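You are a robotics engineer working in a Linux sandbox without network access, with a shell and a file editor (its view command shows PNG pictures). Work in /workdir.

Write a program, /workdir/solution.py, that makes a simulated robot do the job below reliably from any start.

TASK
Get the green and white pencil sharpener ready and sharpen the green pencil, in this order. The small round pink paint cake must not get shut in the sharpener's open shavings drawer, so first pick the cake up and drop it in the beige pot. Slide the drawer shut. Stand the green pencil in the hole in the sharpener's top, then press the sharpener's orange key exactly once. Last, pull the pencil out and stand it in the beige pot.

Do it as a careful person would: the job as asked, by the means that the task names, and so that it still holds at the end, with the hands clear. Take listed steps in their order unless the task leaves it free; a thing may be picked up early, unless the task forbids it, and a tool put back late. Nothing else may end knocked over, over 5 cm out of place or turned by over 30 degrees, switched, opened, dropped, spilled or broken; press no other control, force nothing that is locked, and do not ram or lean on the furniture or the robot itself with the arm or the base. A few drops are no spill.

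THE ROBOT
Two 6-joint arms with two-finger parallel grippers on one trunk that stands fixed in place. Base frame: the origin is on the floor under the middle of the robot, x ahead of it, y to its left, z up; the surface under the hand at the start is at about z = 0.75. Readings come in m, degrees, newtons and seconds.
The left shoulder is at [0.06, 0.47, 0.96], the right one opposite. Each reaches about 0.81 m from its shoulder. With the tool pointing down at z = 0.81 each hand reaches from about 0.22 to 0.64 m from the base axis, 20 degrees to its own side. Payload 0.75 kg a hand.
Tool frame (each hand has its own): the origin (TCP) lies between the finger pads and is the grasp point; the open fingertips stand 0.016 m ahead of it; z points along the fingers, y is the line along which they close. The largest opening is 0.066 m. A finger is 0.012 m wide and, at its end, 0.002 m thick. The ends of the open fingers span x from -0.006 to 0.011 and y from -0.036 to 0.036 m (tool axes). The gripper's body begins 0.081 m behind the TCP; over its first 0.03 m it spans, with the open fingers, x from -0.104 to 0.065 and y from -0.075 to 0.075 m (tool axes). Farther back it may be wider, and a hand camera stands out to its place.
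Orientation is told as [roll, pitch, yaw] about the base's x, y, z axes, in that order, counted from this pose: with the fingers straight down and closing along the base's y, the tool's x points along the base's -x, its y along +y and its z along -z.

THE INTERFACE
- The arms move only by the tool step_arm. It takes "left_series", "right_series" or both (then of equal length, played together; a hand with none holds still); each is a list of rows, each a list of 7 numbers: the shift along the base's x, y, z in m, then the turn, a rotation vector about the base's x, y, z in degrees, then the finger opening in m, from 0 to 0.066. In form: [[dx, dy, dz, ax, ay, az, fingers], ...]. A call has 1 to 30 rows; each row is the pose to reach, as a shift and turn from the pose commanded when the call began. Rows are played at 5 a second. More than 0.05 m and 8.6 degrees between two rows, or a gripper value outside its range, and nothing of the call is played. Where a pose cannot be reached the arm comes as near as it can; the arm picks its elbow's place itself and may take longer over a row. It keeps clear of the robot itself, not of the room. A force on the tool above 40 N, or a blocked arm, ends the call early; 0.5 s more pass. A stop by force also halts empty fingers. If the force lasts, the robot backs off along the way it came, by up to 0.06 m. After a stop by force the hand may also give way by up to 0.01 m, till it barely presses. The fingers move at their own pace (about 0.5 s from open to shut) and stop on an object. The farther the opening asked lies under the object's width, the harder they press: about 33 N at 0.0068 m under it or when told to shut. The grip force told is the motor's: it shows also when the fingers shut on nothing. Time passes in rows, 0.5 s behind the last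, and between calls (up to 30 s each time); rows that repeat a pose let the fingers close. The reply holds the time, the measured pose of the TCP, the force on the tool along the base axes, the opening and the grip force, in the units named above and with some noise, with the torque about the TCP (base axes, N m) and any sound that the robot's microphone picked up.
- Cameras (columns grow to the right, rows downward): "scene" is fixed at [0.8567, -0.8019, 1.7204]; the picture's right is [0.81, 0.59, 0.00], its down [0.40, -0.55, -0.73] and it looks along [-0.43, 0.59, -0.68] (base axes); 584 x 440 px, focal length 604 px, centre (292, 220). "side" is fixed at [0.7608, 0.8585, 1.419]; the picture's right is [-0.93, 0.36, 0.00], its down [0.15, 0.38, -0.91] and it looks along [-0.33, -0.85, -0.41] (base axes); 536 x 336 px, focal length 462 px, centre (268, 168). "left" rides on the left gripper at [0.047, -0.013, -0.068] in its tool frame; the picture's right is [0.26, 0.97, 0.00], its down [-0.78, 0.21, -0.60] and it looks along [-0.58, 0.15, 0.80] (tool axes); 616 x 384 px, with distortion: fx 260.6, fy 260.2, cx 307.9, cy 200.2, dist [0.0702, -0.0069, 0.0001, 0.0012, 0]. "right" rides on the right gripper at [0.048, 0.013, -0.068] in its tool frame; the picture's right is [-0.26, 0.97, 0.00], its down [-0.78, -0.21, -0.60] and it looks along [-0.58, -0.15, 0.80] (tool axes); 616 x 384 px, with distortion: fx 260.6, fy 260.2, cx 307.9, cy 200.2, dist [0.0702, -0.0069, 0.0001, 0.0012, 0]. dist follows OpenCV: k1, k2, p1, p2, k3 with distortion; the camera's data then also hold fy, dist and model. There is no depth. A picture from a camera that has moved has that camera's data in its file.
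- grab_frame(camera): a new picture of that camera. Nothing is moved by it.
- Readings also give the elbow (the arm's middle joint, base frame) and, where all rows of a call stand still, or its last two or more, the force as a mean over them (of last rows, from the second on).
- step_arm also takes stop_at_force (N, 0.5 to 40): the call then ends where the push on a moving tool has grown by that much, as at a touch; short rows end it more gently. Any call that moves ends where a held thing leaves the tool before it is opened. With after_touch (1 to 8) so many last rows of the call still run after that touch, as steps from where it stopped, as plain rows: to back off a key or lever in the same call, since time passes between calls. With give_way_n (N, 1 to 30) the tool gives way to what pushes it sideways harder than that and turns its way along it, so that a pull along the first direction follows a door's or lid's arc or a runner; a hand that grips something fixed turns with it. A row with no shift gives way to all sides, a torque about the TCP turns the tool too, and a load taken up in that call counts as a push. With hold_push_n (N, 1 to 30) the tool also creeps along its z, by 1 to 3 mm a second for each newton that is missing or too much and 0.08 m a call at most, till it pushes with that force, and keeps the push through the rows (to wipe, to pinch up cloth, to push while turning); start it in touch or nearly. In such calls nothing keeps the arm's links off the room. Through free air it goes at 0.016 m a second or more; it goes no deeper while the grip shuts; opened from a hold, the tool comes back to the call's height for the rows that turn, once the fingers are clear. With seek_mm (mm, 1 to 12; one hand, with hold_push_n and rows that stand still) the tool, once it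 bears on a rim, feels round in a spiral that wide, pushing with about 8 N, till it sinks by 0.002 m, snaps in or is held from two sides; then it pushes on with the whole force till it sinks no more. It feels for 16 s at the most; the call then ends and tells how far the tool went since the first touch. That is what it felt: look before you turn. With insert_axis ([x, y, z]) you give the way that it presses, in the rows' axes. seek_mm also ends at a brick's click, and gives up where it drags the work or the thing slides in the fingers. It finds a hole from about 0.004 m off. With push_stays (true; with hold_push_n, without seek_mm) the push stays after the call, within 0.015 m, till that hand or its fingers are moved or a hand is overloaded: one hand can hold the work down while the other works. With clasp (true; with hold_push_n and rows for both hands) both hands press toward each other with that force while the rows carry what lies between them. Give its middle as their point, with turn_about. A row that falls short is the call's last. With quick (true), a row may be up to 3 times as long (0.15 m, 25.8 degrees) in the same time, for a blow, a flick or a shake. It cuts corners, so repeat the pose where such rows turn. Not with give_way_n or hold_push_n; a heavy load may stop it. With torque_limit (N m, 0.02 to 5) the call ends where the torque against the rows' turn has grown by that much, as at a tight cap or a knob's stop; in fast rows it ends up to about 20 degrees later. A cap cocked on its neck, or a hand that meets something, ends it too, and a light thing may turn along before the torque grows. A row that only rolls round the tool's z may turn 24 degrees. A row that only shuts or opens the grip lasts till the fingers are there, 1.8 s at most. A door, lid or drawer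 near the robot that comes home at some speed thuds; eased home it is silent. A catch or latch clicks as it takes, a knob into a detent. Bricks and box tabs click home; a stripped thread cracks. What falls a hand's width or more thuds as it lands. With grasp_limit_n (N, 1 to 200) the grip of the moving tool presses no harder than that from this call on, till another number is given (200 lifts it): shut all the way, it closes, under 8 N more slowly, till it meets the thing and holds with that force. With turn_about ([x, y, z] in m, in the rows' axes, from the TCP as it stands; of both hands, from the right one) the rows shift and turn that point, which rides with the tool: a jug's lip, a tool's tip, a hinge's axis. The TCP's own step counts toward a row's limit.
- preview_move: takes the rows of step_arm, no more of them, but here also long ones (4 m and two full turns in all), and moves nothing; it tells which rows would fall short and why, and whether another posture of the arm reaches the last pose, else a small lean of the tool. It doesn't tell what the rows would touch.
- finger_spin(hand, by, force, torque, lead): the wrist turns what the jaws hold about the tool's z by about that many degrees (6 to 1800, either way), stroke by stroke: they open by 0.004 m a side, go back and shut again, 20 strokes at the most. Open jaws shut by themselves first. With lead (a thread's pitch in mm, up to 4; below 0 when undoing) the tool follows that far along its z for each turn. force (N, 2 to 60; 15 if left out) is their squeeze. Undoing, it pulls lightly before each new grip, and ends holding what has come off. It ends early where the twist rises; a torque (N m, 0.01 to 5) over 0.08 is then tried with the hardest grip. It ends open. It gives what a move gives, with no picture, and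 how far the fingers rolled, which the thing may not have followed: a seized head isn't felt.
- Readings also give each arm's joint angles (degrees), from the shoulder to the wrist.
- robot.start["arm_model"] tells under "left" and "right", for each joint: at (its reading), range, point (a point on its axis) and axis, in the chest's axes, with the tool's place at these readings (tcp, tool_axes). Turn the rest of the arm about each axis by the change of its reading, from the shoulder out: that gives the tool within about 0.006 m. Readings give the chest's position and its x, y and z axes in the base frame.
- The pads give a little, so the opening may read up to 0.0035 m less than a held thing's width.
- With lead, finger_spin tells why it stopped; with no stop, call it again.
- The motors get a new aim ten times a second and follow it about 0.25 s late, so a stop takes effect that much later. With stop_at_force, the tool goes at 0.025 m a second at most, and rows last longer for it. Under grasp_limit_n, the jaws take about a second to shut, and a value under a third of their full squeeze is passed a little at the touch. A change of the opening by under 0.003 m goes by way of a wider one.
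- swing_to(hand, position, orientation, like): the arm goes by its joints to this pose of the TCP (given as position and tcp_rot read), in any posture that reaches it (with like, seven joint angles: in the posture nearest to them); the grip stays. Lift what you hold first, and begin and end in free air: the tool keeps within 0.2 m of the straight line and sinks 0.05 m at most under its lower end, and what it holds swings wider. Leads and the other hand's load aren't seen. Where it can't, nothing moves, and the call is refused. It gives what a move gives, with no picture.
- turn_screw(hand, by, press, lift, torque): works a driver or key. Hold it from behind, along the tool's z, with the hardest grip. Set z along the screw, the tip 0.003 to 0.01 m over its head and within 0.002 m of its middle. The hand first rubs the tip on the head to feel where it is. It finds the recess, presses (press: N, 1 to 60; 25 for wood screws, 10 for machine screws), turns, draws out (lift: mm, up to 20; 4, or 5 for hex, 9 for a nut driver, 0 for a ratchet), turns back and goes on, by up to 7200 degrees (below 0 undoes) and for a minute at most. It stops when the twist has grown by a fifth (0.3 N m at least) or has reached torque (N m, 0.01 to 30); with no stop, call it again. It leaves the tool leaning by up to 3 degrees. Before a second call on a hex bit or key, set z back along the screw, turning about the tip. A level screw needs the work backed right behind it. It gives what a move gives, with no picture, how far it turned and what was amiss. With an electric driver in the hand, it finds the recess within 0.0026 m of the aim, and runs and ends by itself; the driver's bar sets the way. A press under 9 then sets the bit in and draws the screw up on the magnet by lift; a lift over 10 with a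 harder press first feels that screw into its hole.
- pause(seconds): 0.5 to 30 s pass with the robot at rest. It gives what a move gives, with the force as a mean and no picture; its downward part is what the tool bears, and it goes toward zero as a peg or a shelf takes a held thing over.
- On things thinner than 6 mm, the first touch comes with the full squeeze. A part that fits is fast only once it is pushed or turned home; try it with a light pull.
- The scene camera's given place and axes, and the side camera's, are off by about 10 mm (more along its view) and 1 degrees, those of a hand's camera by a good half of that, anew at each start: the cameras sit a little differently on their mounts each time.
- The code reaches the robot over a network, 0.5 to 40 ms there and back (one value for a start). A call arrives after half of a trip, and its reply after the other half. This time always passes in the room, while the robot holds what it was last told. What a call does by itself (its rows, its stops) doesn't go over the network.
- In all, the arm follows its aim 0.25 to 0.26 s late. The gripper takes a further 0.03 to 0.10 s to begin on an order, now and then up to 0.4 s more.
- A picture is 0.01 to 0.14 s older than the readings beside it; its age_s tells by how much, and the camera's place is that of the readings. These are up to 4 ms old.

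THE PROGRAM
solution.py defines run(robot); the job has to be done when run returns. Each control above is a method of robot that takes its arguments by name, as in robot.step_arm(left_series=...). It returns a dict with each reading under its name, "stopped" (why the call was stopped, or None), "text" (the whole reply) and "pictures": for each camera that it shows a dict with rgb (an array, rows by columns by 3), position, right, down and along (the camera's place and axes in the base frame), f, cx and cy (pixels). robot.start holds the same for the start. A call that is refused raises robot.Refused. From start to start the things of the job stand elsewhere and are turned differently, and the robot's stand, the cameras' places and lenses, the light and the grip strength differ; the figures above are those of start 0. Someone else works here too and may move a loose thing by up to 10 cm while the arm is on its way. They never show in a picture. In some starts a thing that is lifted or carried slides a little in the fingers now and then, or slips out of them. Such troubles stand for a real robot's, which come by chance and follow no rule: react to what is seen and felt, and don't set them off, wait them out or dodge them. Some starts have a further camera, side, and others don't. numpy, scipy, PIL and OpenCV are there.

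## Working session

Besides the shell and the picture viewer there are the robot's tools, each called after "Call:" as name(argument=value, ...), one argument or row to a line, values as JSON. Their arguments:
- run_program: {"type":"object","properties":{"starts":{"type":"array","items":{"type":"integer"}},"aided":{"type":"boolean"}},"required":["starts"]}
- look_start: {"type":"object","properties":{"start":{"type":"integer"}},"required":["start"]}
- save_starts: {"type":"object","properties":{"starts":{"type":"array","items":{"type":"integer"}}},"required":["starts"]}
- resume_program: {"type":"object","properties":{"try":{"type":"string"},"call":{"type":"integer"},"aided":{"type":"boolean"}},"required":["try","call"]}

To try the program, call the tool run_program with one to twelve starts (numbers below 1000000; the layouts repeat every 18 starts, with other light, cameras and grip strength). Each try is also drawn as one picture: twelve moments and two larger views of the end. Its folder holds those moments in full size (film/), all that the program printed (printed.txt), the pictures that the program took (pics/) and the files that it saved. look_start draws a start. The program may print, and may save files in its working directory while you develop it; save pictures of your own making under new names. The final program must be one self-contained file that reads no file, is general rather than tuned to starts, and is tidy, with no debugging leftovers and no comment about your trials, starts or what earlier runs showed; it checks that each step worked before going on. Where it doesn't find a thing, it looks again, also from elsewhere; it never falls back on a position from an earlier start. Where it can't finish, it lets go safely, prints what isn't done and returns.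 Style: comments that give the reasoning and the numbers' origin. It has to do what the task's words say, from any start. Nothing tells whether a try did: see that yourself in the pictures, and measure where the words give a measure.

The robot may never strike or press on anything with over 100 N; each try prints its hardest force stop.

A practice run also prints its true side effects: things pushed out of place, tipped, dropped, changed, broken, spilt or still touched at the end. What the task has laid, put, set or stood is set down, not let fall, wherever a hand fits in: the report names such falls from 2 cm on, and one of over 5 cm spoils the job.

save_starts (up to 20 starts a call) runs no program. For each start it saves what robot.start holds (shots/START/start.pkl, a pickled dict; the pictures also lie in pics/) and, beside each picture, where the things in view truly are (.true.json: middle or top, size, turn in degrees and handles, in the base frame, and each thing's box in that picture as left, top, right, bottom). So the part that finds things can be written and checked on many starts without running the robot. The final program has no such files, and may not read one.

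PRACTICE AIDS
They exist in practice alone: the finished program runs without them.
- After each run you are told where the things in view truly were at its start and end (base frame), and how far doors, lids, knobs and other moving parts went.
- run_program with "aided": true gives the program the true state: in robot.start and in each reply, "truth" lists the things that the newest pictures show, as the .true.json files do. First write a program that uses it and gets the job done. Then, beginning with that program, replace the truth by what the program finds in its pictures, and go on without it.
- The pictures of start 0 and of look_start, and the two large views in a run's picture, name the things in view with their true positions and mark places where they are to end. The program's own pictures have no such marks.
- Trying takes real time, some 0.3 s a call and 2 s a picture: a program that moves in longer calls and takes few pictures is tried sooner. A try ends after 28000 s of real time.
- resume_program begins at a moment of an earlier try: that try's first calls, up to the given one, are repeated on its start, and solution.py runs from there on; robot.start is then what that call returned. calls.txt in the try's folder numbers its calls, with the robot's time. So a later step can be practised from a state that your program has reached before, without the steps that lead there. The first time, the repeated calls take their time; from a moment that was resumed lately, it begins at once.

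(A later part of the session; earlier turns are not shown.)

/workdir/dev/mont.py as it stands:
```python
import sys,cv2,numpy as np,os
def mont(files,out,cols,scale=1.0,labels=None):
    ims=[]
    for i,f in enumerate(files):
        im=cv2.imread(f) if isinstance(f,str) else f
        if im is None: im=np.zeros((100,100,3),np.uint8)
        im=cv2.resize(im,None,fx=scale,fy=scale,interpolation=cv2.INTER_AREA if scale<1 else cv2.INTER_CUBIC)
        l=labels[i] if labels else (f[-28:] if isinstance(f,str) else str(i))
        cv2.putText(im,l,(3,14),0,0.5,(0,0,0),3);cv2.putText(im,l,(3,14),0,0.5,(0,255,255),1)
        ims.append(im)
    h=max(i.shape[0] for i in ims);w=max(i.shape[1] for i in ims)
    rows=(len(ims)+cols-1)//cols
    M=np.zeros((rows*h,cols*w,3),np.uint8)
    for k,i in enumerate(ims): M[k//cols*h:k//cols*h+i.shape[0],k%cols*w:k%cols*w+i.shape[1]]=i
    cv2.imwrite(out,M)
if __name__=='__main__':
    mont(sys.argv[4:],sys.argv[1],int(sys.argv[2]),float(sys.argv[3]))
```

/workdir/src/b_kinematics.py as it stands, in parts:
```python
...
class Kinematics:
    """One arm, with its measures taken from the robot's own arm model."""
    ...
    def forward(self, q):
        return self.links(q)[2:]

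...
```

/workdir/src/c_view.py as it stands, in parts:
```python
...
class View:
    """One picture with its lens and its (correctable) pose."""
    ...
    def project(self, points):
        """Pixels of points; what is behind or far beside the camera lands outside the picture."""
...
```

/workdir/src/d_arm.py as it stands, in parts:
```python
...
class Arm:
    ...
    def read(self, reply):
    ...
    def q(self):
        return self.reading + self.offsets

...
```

Call:
run_program(
  starts=[7],
  aided=true,
)

```text
start 7: the program ran to its end; ended at 141 s after 80 calls; force stops 0; side effects: none; picture: runs/005_start7/film.png
truly, at the start (base frame, m): rose paint cake middle [0.49, -0.04, 0.756], turned 34.0 degrees; brush pot middle [0.31, -0.118, 0.8], turned -111.0 degrees; shavings drawer middle [0.54, 0.028, 0.772], slid to 0.054 (shut 0.0, open 0.055); coloured pencil middle [0.372, 0.052, 0.753], turned 71.0 degrees; sharpener hole top [0.614, 0.03, 0.823], turned -89.0 degrees; sharpener key middle [0.586, 0.029, 0.867], slid to -0.0 (shut 0.0, open 0.003); eraser middle [0.3, 0.1, 0.756], turned -90.0 degrees; ink pad middle [0.449, -0.215, 0.756], turned -90.0 degrees; rubber stamp middle [0.45, -0.31, 0.789], turned -78.0 degrees; ink pad lid middle [0.521, -0.215, 0.753], turned to 180.0 degrees (shut 0.0, open 180.0); electric pencil sharpener middle [0.614, 0.03, 0.808], turned -89.0 degrees; embosser lever middle [0.649, -0.09, 0.846], turned to -24.0 degrees (shut -24.0, open 1.0); dryer switch middle [0.59, -0.4, 0.805], slid to 0.0 (shut 0.0, open 0.01); craft dryer middle [0.555, -0.4, 0.776], turned 180.0 degrees; card embosser middle [0.65, -0.09, 0.775], turned -90.0 degrees
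truly, at the end (base frame, m): rose paint cake middle [0.49, -0.04, 0.756], turned 34.0 degrees; brush pot middle [0.31, -0.118, 0.8], turned -111.0 degrees; shavings drawer middle [0.54, 0.028, 0.772], slid to 0.054 (shut 0.0, open 0.055); coloured pencil middle [0.372, 0.052, 0.753], turned 71.0 degrees; sharpener hole top [0.614, 0.03, 0.823], turned -89.0 degrees; sharpener key middle [0.586, 0.029, 0.867], slid to -0.0 (shut 0.0, open 0.003); embosser lever middle [0.649, -0.09, 0.846], turned to -24.0 degrees (shut -24.0, open 1.0); electric pencil sharpener middle [0.614, 0.03, 0.808], turned -89.0 degrees; card embosser middle [0.65, -0.09, 0.775], turned -90.0 degrees; ink pad lid middle [0.521, -0.215, 0.753], turned to 180.0 degrees (shut 0.0, open 180.0); ink pad middle [0.449, -0.215, 0.756], turned -90.0 degrees; rubber stamp middle [0.45, -0.31, 0.789], turned -78.0 degrees; electric pencil sharpener cord middle [0.761, 0.028, 0.764]; eraser middle [0.3, 0.1, 0.756], turned -90.0 degrees; craft dryer cord middle [0.708, -0.302, 0.754]; dryer switch middle [0.59, -0.4, 0.805], slid to 0.0 (shut 0.0, open 0.01)
truly, parts that move: shavings drawer slides from 0 (shut) to 55 (open) mm: 54 at the start, 54 to 54 on the way, 54 at the end; sharpener key slides from 0 (shut) to 3 (open) mm: -0 at the start, -0 to -0 on the way, -0 at the end; ink pad lid turns from 0 (shut) to 180 (open) degrees: 180 at the start, 180 to 180 on the way, 180 at the end; embosser lever turns from -24 (shut) to 1 (open) degrees: -24 at the start, -24 to -24 on the way, -24 at the end; dryer switch slides from 0 (shut) to 10 (open) mm: 0 at the start, 0 to 0 on the way, 0 at the end
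   -0.06 -0.12  0.01]
left True 203 d [-3.  -0.9  2.2] [ 0.02 -0.16  0.53]
scene True 646 d [ 8.4 -6.  16.1] [-0.34  0.89  0.36]
right 99.2 room 28 [49. 42. 50.  0. 88.  4.] err [ 0.  -0.3  1. ] [ 0.03 -0.04 -0.12 -0.15  0.19  0.6 ]
left True 206 d [-2.8 -1.4  3.3] [ 0.16 -0.11  0.54]
scene True 689 d [ 8.8 -5.7 16.1] [-0.36  0.91  0.38]
left 107.5 room 26 [-12. -21. 104.   0.  97. -12.] err [-1.1  0.7  0.6] [ 0.17 -0.27  0.1  -0.09  0.09 -0.06]
right 109.8 room 35 [46. 36. 67.  0. 77. 26.] err [-0.2  0.6 -3.7] [ 0.07  0.52 -0.19 -0.04  0.01  0.11]
     [ 0.3  0.3 -3.5]
     [-0.5 -0.4 -0.9]
   done 2 [-0.   0.3  0.1] [-0.07 -1.2  -0.42 -0.11 -0.17 -0.14  0.11  1.12  0.46 -0.01  0.53  0.08]
right True 407 d [-0.9 -0.5  0.9] [-0.09 -0.1  -0.03]
right 115.7 room 34 [45. 36. 61.  0. 83. 25.] err [-0.8 -0.7  1.8] [ 0.07 -0.31  0.2  -0.18  0.1   0.1 ]
     [0.6 0.4 1.9]
     [ 0.  -1.2 -2.3]
     [-0.6  0.7  2.5]
   done 3 [-0.4  0.4  0.5] [-0.12 -1.01 -0.44 -0.12 -0.22 -0.16  0.05  1.29  0.35  0.05  0.46  0.09]
right True 455 d [-0.4 -0.2  0.9] [-0.09 -0.09  0.01]
right 122.7 room 33 [45. 37. 60.  0. 83. 25.] err [-0.2 -0.2  1.3] [ 0.01 -0.22  0.13 -0.03 -0.05 -0.2 ]
   done 0 [ 0.  -0.3 -0.2] [-0.13 -1.01 -0.44 -0.12 -0.19 -0.04  0.05  1.36  0.35  0.08  0.35 -0.08]
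right True 442 d [-0.6  0.2  0.6] [-0.1  -0.07  0.  ]
right 125.7 room 34 [44. 37. 62.  0. 81. 24.] err [ 0.1  0.2 -0.8] [ 0.03  0.07  0.03 -0.07 -0.11  0.23]
   done 0 [ 0.1  0.2 -0.8] [-0.15 -1.05 -0.44 -0.12 -0.13 -0.18  0.05  1.36  0.34  0.08  0.35 -0.08]
right True 429 d [-0.6 -0.1  0.7] [-0.07 -0.09  0.  ]
right 128.2 room 33 [41. 37. 59. -5. 60. 13.] err [ 0.  -0.  -1.1] [-0.01  0.07  0.08 -0.01 -0.1   0.07]
     [-0.4 -0.5 -3.2]
     [-0.2  0.5  2.2]
     [-0.4 -0.7 -0.1]
     [ 0.  -0.6 -0.5]
   done 3 [ 0.  -0.6 -0.5] [-0.15 -1.04 -0.55 -0.28 -0.18 -0.16  0.1   1.34  0.34  0.08  0.4   0.1 ]
right True 227 d [0.3 1.3 0.5] [ 0.12 -0.08  0.07]
right 135.2 room 33 [41. 38. 56. -5. 61. 12.] err [-0.3  0.  -0.4] [ 0.06  0.02  0.03 -0.16  0.04  0.2 ]
   done 0 [-0.3  0.  -0.4] [-0.18 -1.04 -0.56 -0.28 -0.18 -0.28  0.1   1.32  0.34  0.17  0.38  0.1 ]
right True 226 d [0.3 1.4 0.8] [ 0.14 -0.05  0.07]
right 136.8 room 32 [42. 38. 58. -6. 59. 13.] err [-0.8 -1.2 -2.2] [ 0.01 -0.09  0.51 -0.15 -0.17  0.08]
     [ 0.7 -0.6 -0.1]
     [-0.4  0.9 -0.3]
   done 2 [-0.3 -0.5 -0.4] [-0.17 -1.06 -0.4  -0.21 -0.1  -0.3   0.07  1.29  0.09  0.1   0.22 -0.07]
right True 223 d [0.3 0.9 0.5] [ 0.16 -0.12  0.12]
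```

```bash
cd /workdir; head -48 runs/005_start7/printed.txt | cut -c1-150; cat > dev/lib.py <<'E'
import pickle,sys,glob,json,os,time
sys.path.insert(0,'/workdir/dev')
from mont import mont
for f in sorted(glob.glob('/workdir/src/[a-y]_*.py')):exec(compile(open(f).read(),f,'exec'))
np.set_printoptions(precision=4,suppress=True,linewidth=200)
def load(d):
    D=pickle.load(open(d+'/views.pkl','rb'));V=[]
    for x in D['views']:
        v=View.__new__(View);v.__dict__.update(x);V.append(v)
    D['views']=V;return D
def zoom(v,k=2):return cv2.resize(v.rgb[...,::-1],None,fx=k,fy=k,interpolation=cv2.INTER_CUBIC)
def draw(im,v,P,k=2,col=(0,255,0),closed=False):
    P=np.array(P,float)
    if closed:P=np.vstack([P,P[:1]])
    P=np.vstack([np.linspace(a,b,8) for a,b in zip(P,P[1:])])
    uv=(v.project(P)+0.5)*k-0.5
    cv2.polylines(im,[np.round(np.clip(uv,-1e4,1e4)*16).astype(np.int32)],False,col,1,cv2.LINE_AA,4)
def box(im,v,p,R,lo,hi,k=2,col=(0,255,0)):
    import itertools
    C=np.array(list(itertools.product(*zip(lo,hi))))@R.T+p
    for a,b in((0,1),(2,3),(4,5),(6,7),(0,2),(1,3),(4,6),(5,7),(0,4),(1,5),(2,6),(3,7)):draw(im,v,[C[a],C[b]],k,col)
def circle(c,r,n=40):
    a=np.linspace(0,2*np.pi,n);return np.array(c)+r*np.column_stack([np.cos(a),np.sin(a),0*a])
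E
cat > dev/t10.py <<'E'
from lib import *
D=load('runs/005_start7');V=D['views'];K=Kinematics(D['start'],'right')
ims=[]
for i in(12,14,16,18):
    v=V[i];p,R=K.forward(v.q['right']);im=zoom(v,1.5)
    w=v.w['right']/2
    box(im,v,p,R,(-0.006,-w-0.003,0),(0.011,w+0.003,0.016),1.5)
    box(im,v,p,R,(-0.104,-0.075,-0.111),(0.065,0.075,-0.081),1.5,(0,255,255))
    ims.append(im)
mont(ims,'dev/m1.png',2)
E
python3 dev/t10.py
```

```text
scene True 706 d [ 0.  0. 16.] [-0.35  0.92  0.38]
left 5.9 room 29 [-12. -21. 104.   0.  97. -12.] err [-1.7 -0.5  1.7] [-0.3  -0.63  0.19  0.12 -0.15 -0.08]
right 8.0 room 32 [48.  0. 86.  0. 94. 48.] err [ 0.8 -1.5  0.8] [-0.33 -0.49  0.44  0.12 -0.52 -0.32]
right True 837 d [-9.4 12.1  4.5] [-2.4  -2.71 -2.05]
right 13.3 room 48 [ 53.   0. 100.   5.  78. -45.] err [-0.3 -0.1  0. ] [ 0.14  0.05 -0.09 -0.2   0.2   0.24]
right True 505 d [-7.3 -2.   9.2] [-2.19 -3.02 -1.3 ]
right 17.5 room 50 [  40.   11.   88.   -3.   72. -125.] err [0.  1.6 0.1] [ 0.16  0.09 -0.12 -0.02 -0.14 -0.12]
right True 668 d [ 1.3 -0.1 11.9] [-1.82 -2.42 -1.22]
right 24.1 room 37 [ 46.  30.  58. -22.  74.  22.] err [-0.6 -1.7  1.3] [-0.09 -0.29  0.21  0.07  0.17  0.03]
right True 339 d [-13.1   9.1   3.4] [-1.15 -2.89 -1.62]
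right 29.1 room 48 [ 50.  22.  74.  15.  68. 100.] err [ 0.9  0.7 -1.8] [-0.07  0.31 -0.14  0.15 -0.09 -0.13]
right True 907 d [-6.  13.9  6.8] [-2.1  -1.56 -1.29]
right 32.7 room 60 [ 30. -11. 112.  -3.  66. 100.] err [-0.6  0.3  1.8] [ 0.17 -0.43  0.16 -0.15 -0.21  0.14]
right True 674 d [-0.7 13.6  8.3] [-2.16 -1.57 -1.14]
right 36.9 room 29 [ 12. -21. 104.   0.  97.  12.] err [-0.7  0.   2.6] [-0.12 -0.42 -0.15  0.19  0.02  0.1 ]
left 41.3 room 34 [-62.  24.  60.   0.  92. -35.] err [-0.8 -0.2  1. ] [-0.08  0.03 -0.24 -0.03  0.27 -0.22]
left True 562 d [ 0.5 -4.   3. ] [-3.8  -1.15 -3.12]
left 46.2 room 51 [-62.  19.  78. -12.  73.  50.] err [ 0.5 -0.  -0.6] [ 0.01 -0.01  0.13  0.1  -0.23  0.05]
left True 408 d [ -9.8 -14.5   5.2] [-4.7  -1.27 -1.84]
left 50.0 room 46 [-52.  24.  70. -10.  72. 115.] err [ 1.6  2.9 -1.1] [ 0.28 -0.05  0.22  0.15  0.2   0.22]
left True 566 d [-16.   -8.4   7.4] [-3.99 -1.47 -2.29]
left 55.7 room 39 [-38.  29.  60.  -7.  67.  16.] err [0.7 0.5 0. ] [ 0.05 -0.01  0.02  0.1  -0.1  -0.12]
left True 277 d [ 3.6 -5.4  9. ] [-3.04 -3.48 -2.2 ]
left 59.9 room 41 [-54.  29.  67.  12.  62. -75.] err [ 0.6 -0.3  7. ] [ 0.04 -0.67  0.02  0.01 -0.29  0.13]
left True 294 d [-0.2  4.3  7.8] [-2.14 -1.99 -2.97]
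[array([-0.0127,  0.0065,  0.    ]), array([-0.0052,  0.005 ,  0.    ])]
[-0.07 -0.12 -0.25 -1.56 -3.19  2.91] [-0.65  8.88  6.19 -0.67  0.06  0.13]
[ 0.56  0.72 -1.46 -3.47  0.48  2.38] [ 2.24 -3.33 -9.31  0.03 -0.25 -0.14]
left 66.8 room 62 [-19.   5. 109. -56.  60.  99.] err [ 0.1 -0.5  1.5] [-0.1  -0.16 -0.1   0.1  -0.09  0.12]
right 71.6 room 28 [49. 42. 50.  0. 88. 49.] err [ 0.8  1.1 -0.2] [ 0.01  0.26 -0.44  0.01  0.03  0.21]
left True 208 d [-3.2 -0.8  2.3] [ 0.02 -0.17  0.55]
scene True 655 d [ 8.6 -6.  16. ] [-0.33  0.91  0.37]
right 77.8 room 28 [ 49.  42.  50.   0.  88. -41.] err [-0.3 -1.  -2.8] [-0.02  0.14  0.28 -0.05 -0.04 -0.24]
left True 205 d [-2.9 -1.   2.6] [ 0.07 -0.13  0.53]
scene True 667 d [ 8.9 -6.  15.8] [-0.33  0.92  0.38]
right 80.9 room 28 [ 49.  42.  50.   0.  88. -41.] err [ 0.1 -0.5 -2.7] [-0.02  0.03  0.45 -0.06 -0.4  -0.15]
left True 205 d [-2.9 -0.7  1.9] [-0.01 -0.15  0.52]
scene True 682 d [ 8.9 -5.9 16. ] [-0.34  0.92  0.38]
right 91.2 room 28 [ 49.  42.  50.   0.  88. 139.] err [ 0.2  0.3 -0.6] [ 0.03  0.06 -0.   -0.06 -0.12  0.01]
left True 203 d [-3.  -0.9  2.2] [ 0.02 -0.16  0.53]
scene True 646 d [ 8.4 -6.  16.1] [-0.34  0.89  0.36]
right 99.2 room 28 [49. 42. 50.  0. 88.  4.] err [ 0.  -0.3  1. ] [ 0.03 -0.04 -0.12 -0.15  0.19  0.6 ]
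left True 206 d [-2.8 -1.4  3.3] [ 0.16 -0.11  0.54]
scene True 689 d [ 8.8 -5.7 16.1] [-0.36  0.91  0.38]
left 107.5 room 26 [-12. -21. 104.   0.  97. -12.] err [-1.1  0.7  0.6] [ 0.17 -0.27  0.1  -0.09  0.09 -0.06]
right 109.8 room 35 [46. 36. 67.  0. 77. 26.] err [-0.2  0.6 -3.7] [ 0.07  0.52 -0.19 -0.04  0.01  0.11]
     [ 0.3  0.3 -3.5]
     [-0.5 -0.4 -0.9]
```

View /workdir/dev/m1.png

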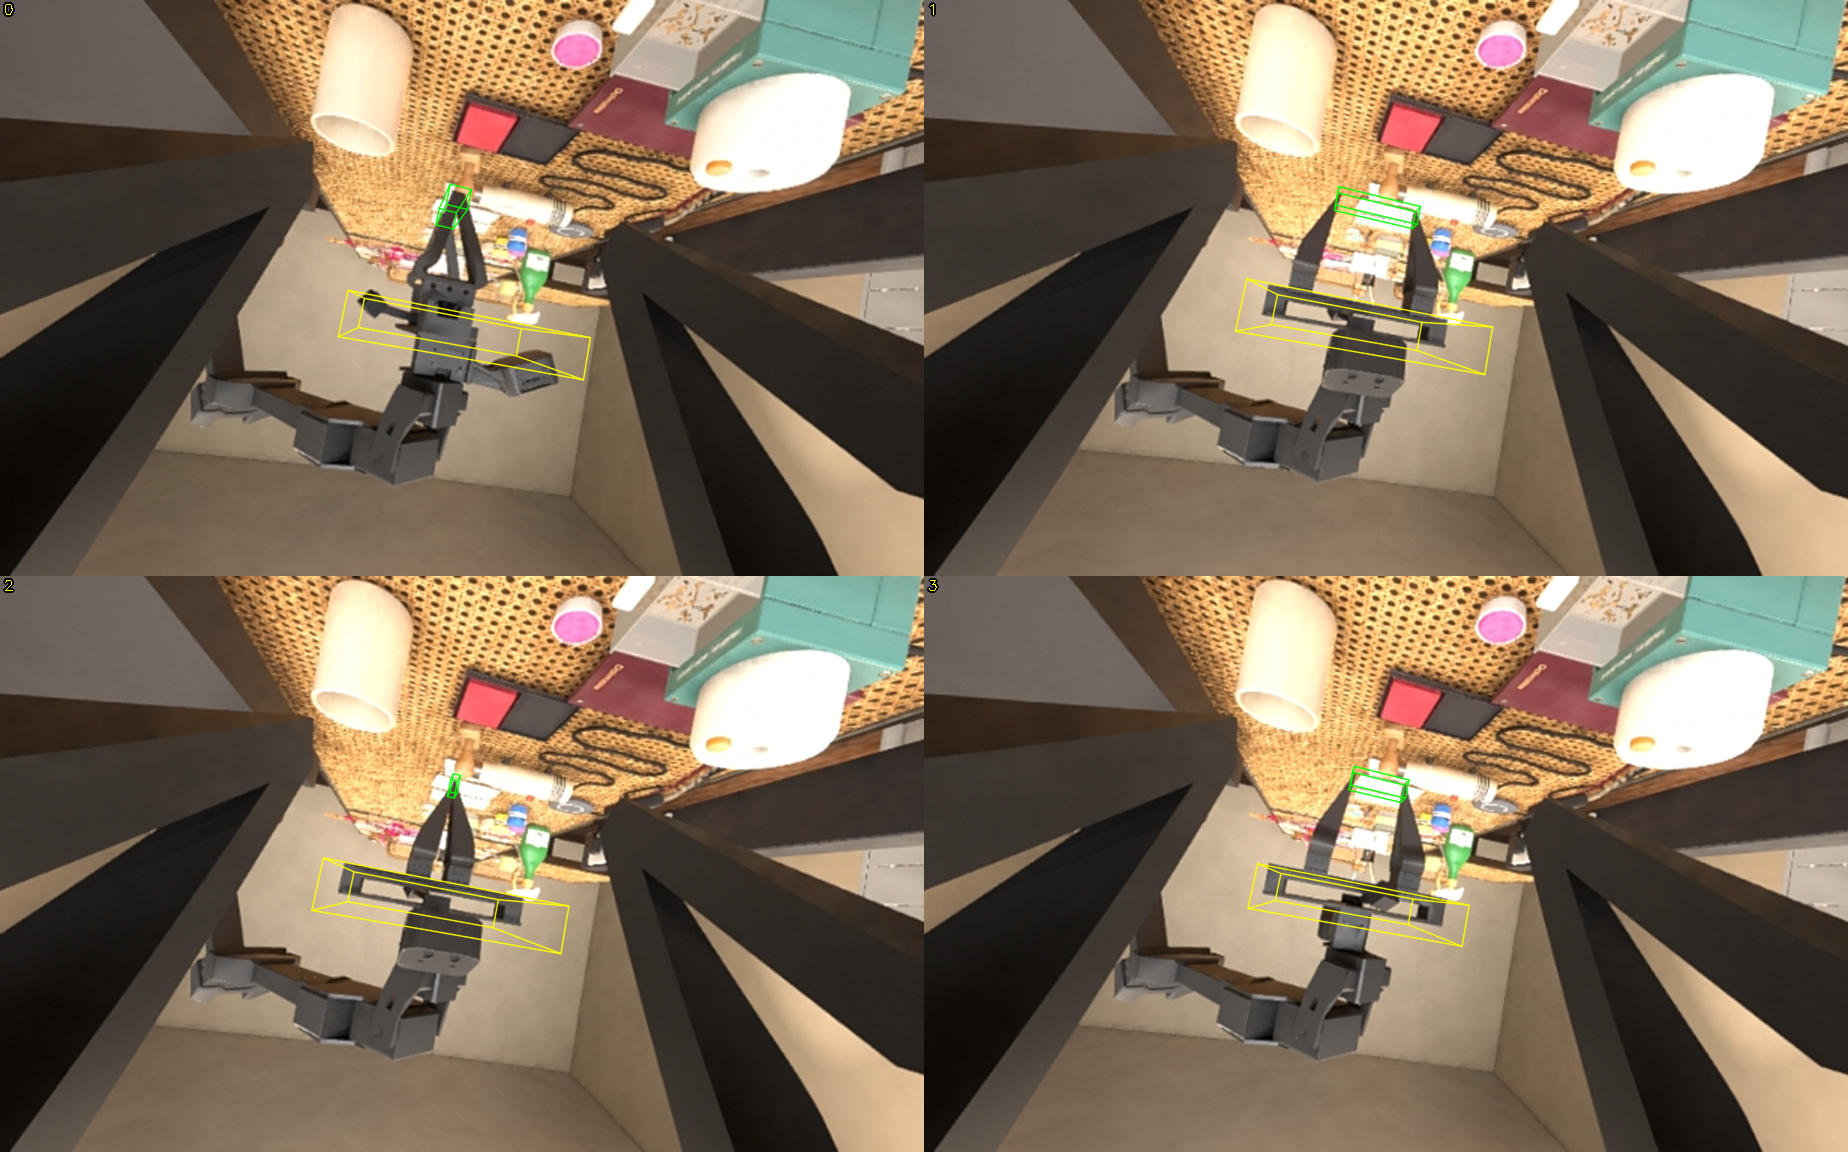

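```bash
cd /workdir; ls; ls src dev runs; cat src/a_geometry.py src/b_kinematics.py
```

```text
dev
pics
runs
shots
solution.py
src
start0
dev:
base0.py
cams.py
crop.py
exp1.py
kin0.py
lat0.py
lib.py
m1.png
m2.png
mont.py
reg.py
summ.py
t1.py
t10.py
t2.py
t3.py
t4.py
t5.py
t6.py
t7.py
t8.py
t9.py
vis0.py

runs:
002_start0
003_start3
003_start5
003_start7
004_start20
004_start27
005_start7

src:
a_geometry.py
b_kinematics.py
c_view.py
d_arm.py
import numpy as np
import cv2
from scipy.ndimage import uniform_filter
from scipy.optimize import least_squares
from scipy.spatial import cKDTree
from scipy.spatial.transform import Rotation

# ----------------------------------------------------------------------------
# Geometry helpers. Lengths in m, angles in degrees, a pose is (position, axes).
# ----------------------------------------------------------------------------
UP = np.array([0.0, 0.0, 1.0])
FINGERS_DOWN = np.diag([-1.0, 1.0, -1.0])   # tool axes at roll = pitch = yaw = 0


def rot_z(angle):
    c, s = np.cos(np.radians(angle)), np.sin(np.radians(angle))
    return np.array([[c, -s, 0.0], [s, c, 0.0], [0.0, 0.0, 1.0]])


def rot_y(angle):
    c, s = np.cos(np.radians(angle)), np.sin(np.radians(angle))
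    return np.array([[c, 0.0, s], [0.0, 1.0, 0.0], [-s, 0.0, c]])


def rot_x(angle):
    c, s = np.cos(np.radians(angle)), np.sin(np.radians(angle))
    return np.array([[1.0, 0.0, 0.0], [0.0, c, -s], [0.0, s, c]])


def to_matrix(rotvec):
    return cv2.Rodrigues(np.radians(np.asarray(rotvec, float)))[0]


def to_rotvec(matrix):
    return Rotation.from_matrix(matrix).as_rotvec(degrees=True)


def norm(v):
    return float(np.linalg.norm(v))


def unit(v):
    return np.asarray(v, float) / np.linalg.norm(v)


def wrap(angle):
    return (angle + 180.0) % 360.0 - 180.0


def heading(v):
    return float(np.degrees(np.arctan2(v[1], v[0])))


def level(angle):
    """The horizontal unit vector with this heading."""
    return rot_z(angle)[:, 0]


def at_height(point, z):
    return np.array([point[0], point[1], z])


def angle_between(a, b):
    return float(np.degrees(np.arccos(np.clip(unit(a) @ unit(b), -1.0, 1.0))))


def shortest_turn(a, b):
    """The smallest rotation that takes direction a to direction b."""
    axis = np.cross(unit(a), unit(b))
    return to_matrix(axis / (norm(axis) + 1e-12) * angle_between(a, b))


def tool_axes(yaw, tilt=0.0, lean=0.0):
    """Fingers down, swung forward (toward heading yaw) by tilt and sideways by lean."""
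    return rot_z(yaw) @ rot_x(lean) @ rot_y(180.0 - tilt)


# ----------------------------------------------------------------------------
# Kinematics: waist, shoulder, elbow, forearm roll, wrist pitch, wrist roll.
# All functions take one posture or an array of them.
# ----------------------------------------------------------------------------
def _spin(angles, first, second):
    """Rotation matrices that turn axis `first` toward axis `second`."""
    a = np.radians(angles)
    m = np.zeros(np.shape(a) + (3, 3))
    m[..., 3 - first - second, 3 - first - second] = 1.0
    m[..., first, first] = m[..., second, second] = np.cos(a)
    m[..., second, first], m[..., first, second] = np.sin(a), -np.sin(a)
    return m


class Kinematics:
    """One arm, with its measures taken from the robot's own arm model."""

    def __init__(self, start, side):
        model = start["arm_model"][side]
        point = np.array(model["point"])
        # The left arm counts its three roll joints the other way round; joint 2 is a dummy.
        self.signs = np.array([-1, 1, 1, -1, 1, -1]) if side == "left" else np.ones(6)
        self.limits = np.delete(np.array(model["range"]), 2, axis=0)
        self.shoulder = np.array(start["chest position"]) + point[1]
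        self.upper, self.fore = norm(point[3] - point[1]), norm(point[5] - point[3])
        self.hand = norm(model["tcp"] - point[5])
        self.crank = np.degrees(np.arctan2(0.06, 0.3))    # the upper arm is 0.3 m long with a 0.06 m dog-leg

    def from_reading(self, angles):
        return np.delete(np.array(angles, float), 2) * self.signs

    def links(self, q):
        """Elbow, wrist, TCP and tool axes."""
        q = np.asarray(q, float)
        waist = _spin(q[..., 0], 0, 1)
        elbow = self.shoulder + self.upper * (waist @ _spin(q[..., 1] + self.crank, 2, 0))[..., 2]
        fore = waist @ _spin(q[..., 1] + q[..., 2], 2, 0)
        wrist = elbow + self.fore * fore[..., 2]
        axes = fore @ _spin(q[..., 3], 0, 1) @ _spin(q[..., 4], 2, 0) @ _spin(q[..., 5], 0, 1)
        return elbow, wrist, wrist + self.hand * axes[..., 2], axes

    def forward(self, q):
        return self.links(q)[2:]

    def inverse(self, pos, axes, roll=0.0):
        """Elbow-up posture with the forearm roll nearest to `roll`; out of reach, the arm is straight."""
        w = pos - self.hand * axes[..., 2] - self.shoulder
        d = np.minimum(np.linalg.norm(w, axis=-1), self.upper + self.fore - 1e-6)
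        chord = np.degrees(np.arctan2(np.hypot(w[..., 0], w[..., 1]), w[..., 2]))
        at_shoulder = np.degrees(np.arccos((self.upper ** 2 + d * d - self.fore ** 2) / (2 * self.upper * d)))
        at_wrist = np.degrees(np.arccos((self.fore ** 2 + d * d - self.upper ** 2) / (2 * self.fore * d)))
        waist = np.degrees(np.arctan2(w[..., 1], w[..., 0]))
        shoulder = chord - at_shoulder - self.crank
        m = np.swapaxes(_spin(waist, 0, 1) @ _spin(chord + at_wrist, 2, 0), -1, -2) @ axes
        fore_roll = np.degrees(np.arctan2(m[..., 1, 2], m[..., 0, 2]))
        pitch = np.degrees(np.arccos(np.clip(m[..., 2, 2], -1.0, 1.0)))
        hand_roll = np.degrees(np.arctan2(m[..., 2, 1], -m[..., 2, 0]))
        flip = np.abs(wrap(fore_roll - roll)) > 90.0
        return np.stack([waist, shoulder, chord + at_wrist - shoulder, wrap(fore_roll + 180.0 * flip),
                         np.where(flip, -pitch, pitch), wrap(hand_roll + 180.0 * flip)], -1)

    def room(self, q):
        """Degrees left to the nearest joint limit. The elbow counts as spent 10 degrees short of straight."""
        low = self.limits[:, 0].copy()
        low[2] = self.crank + 10.0
        return np.minimum(q - low, self.limits[:, 1] - q).min(-1)
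```

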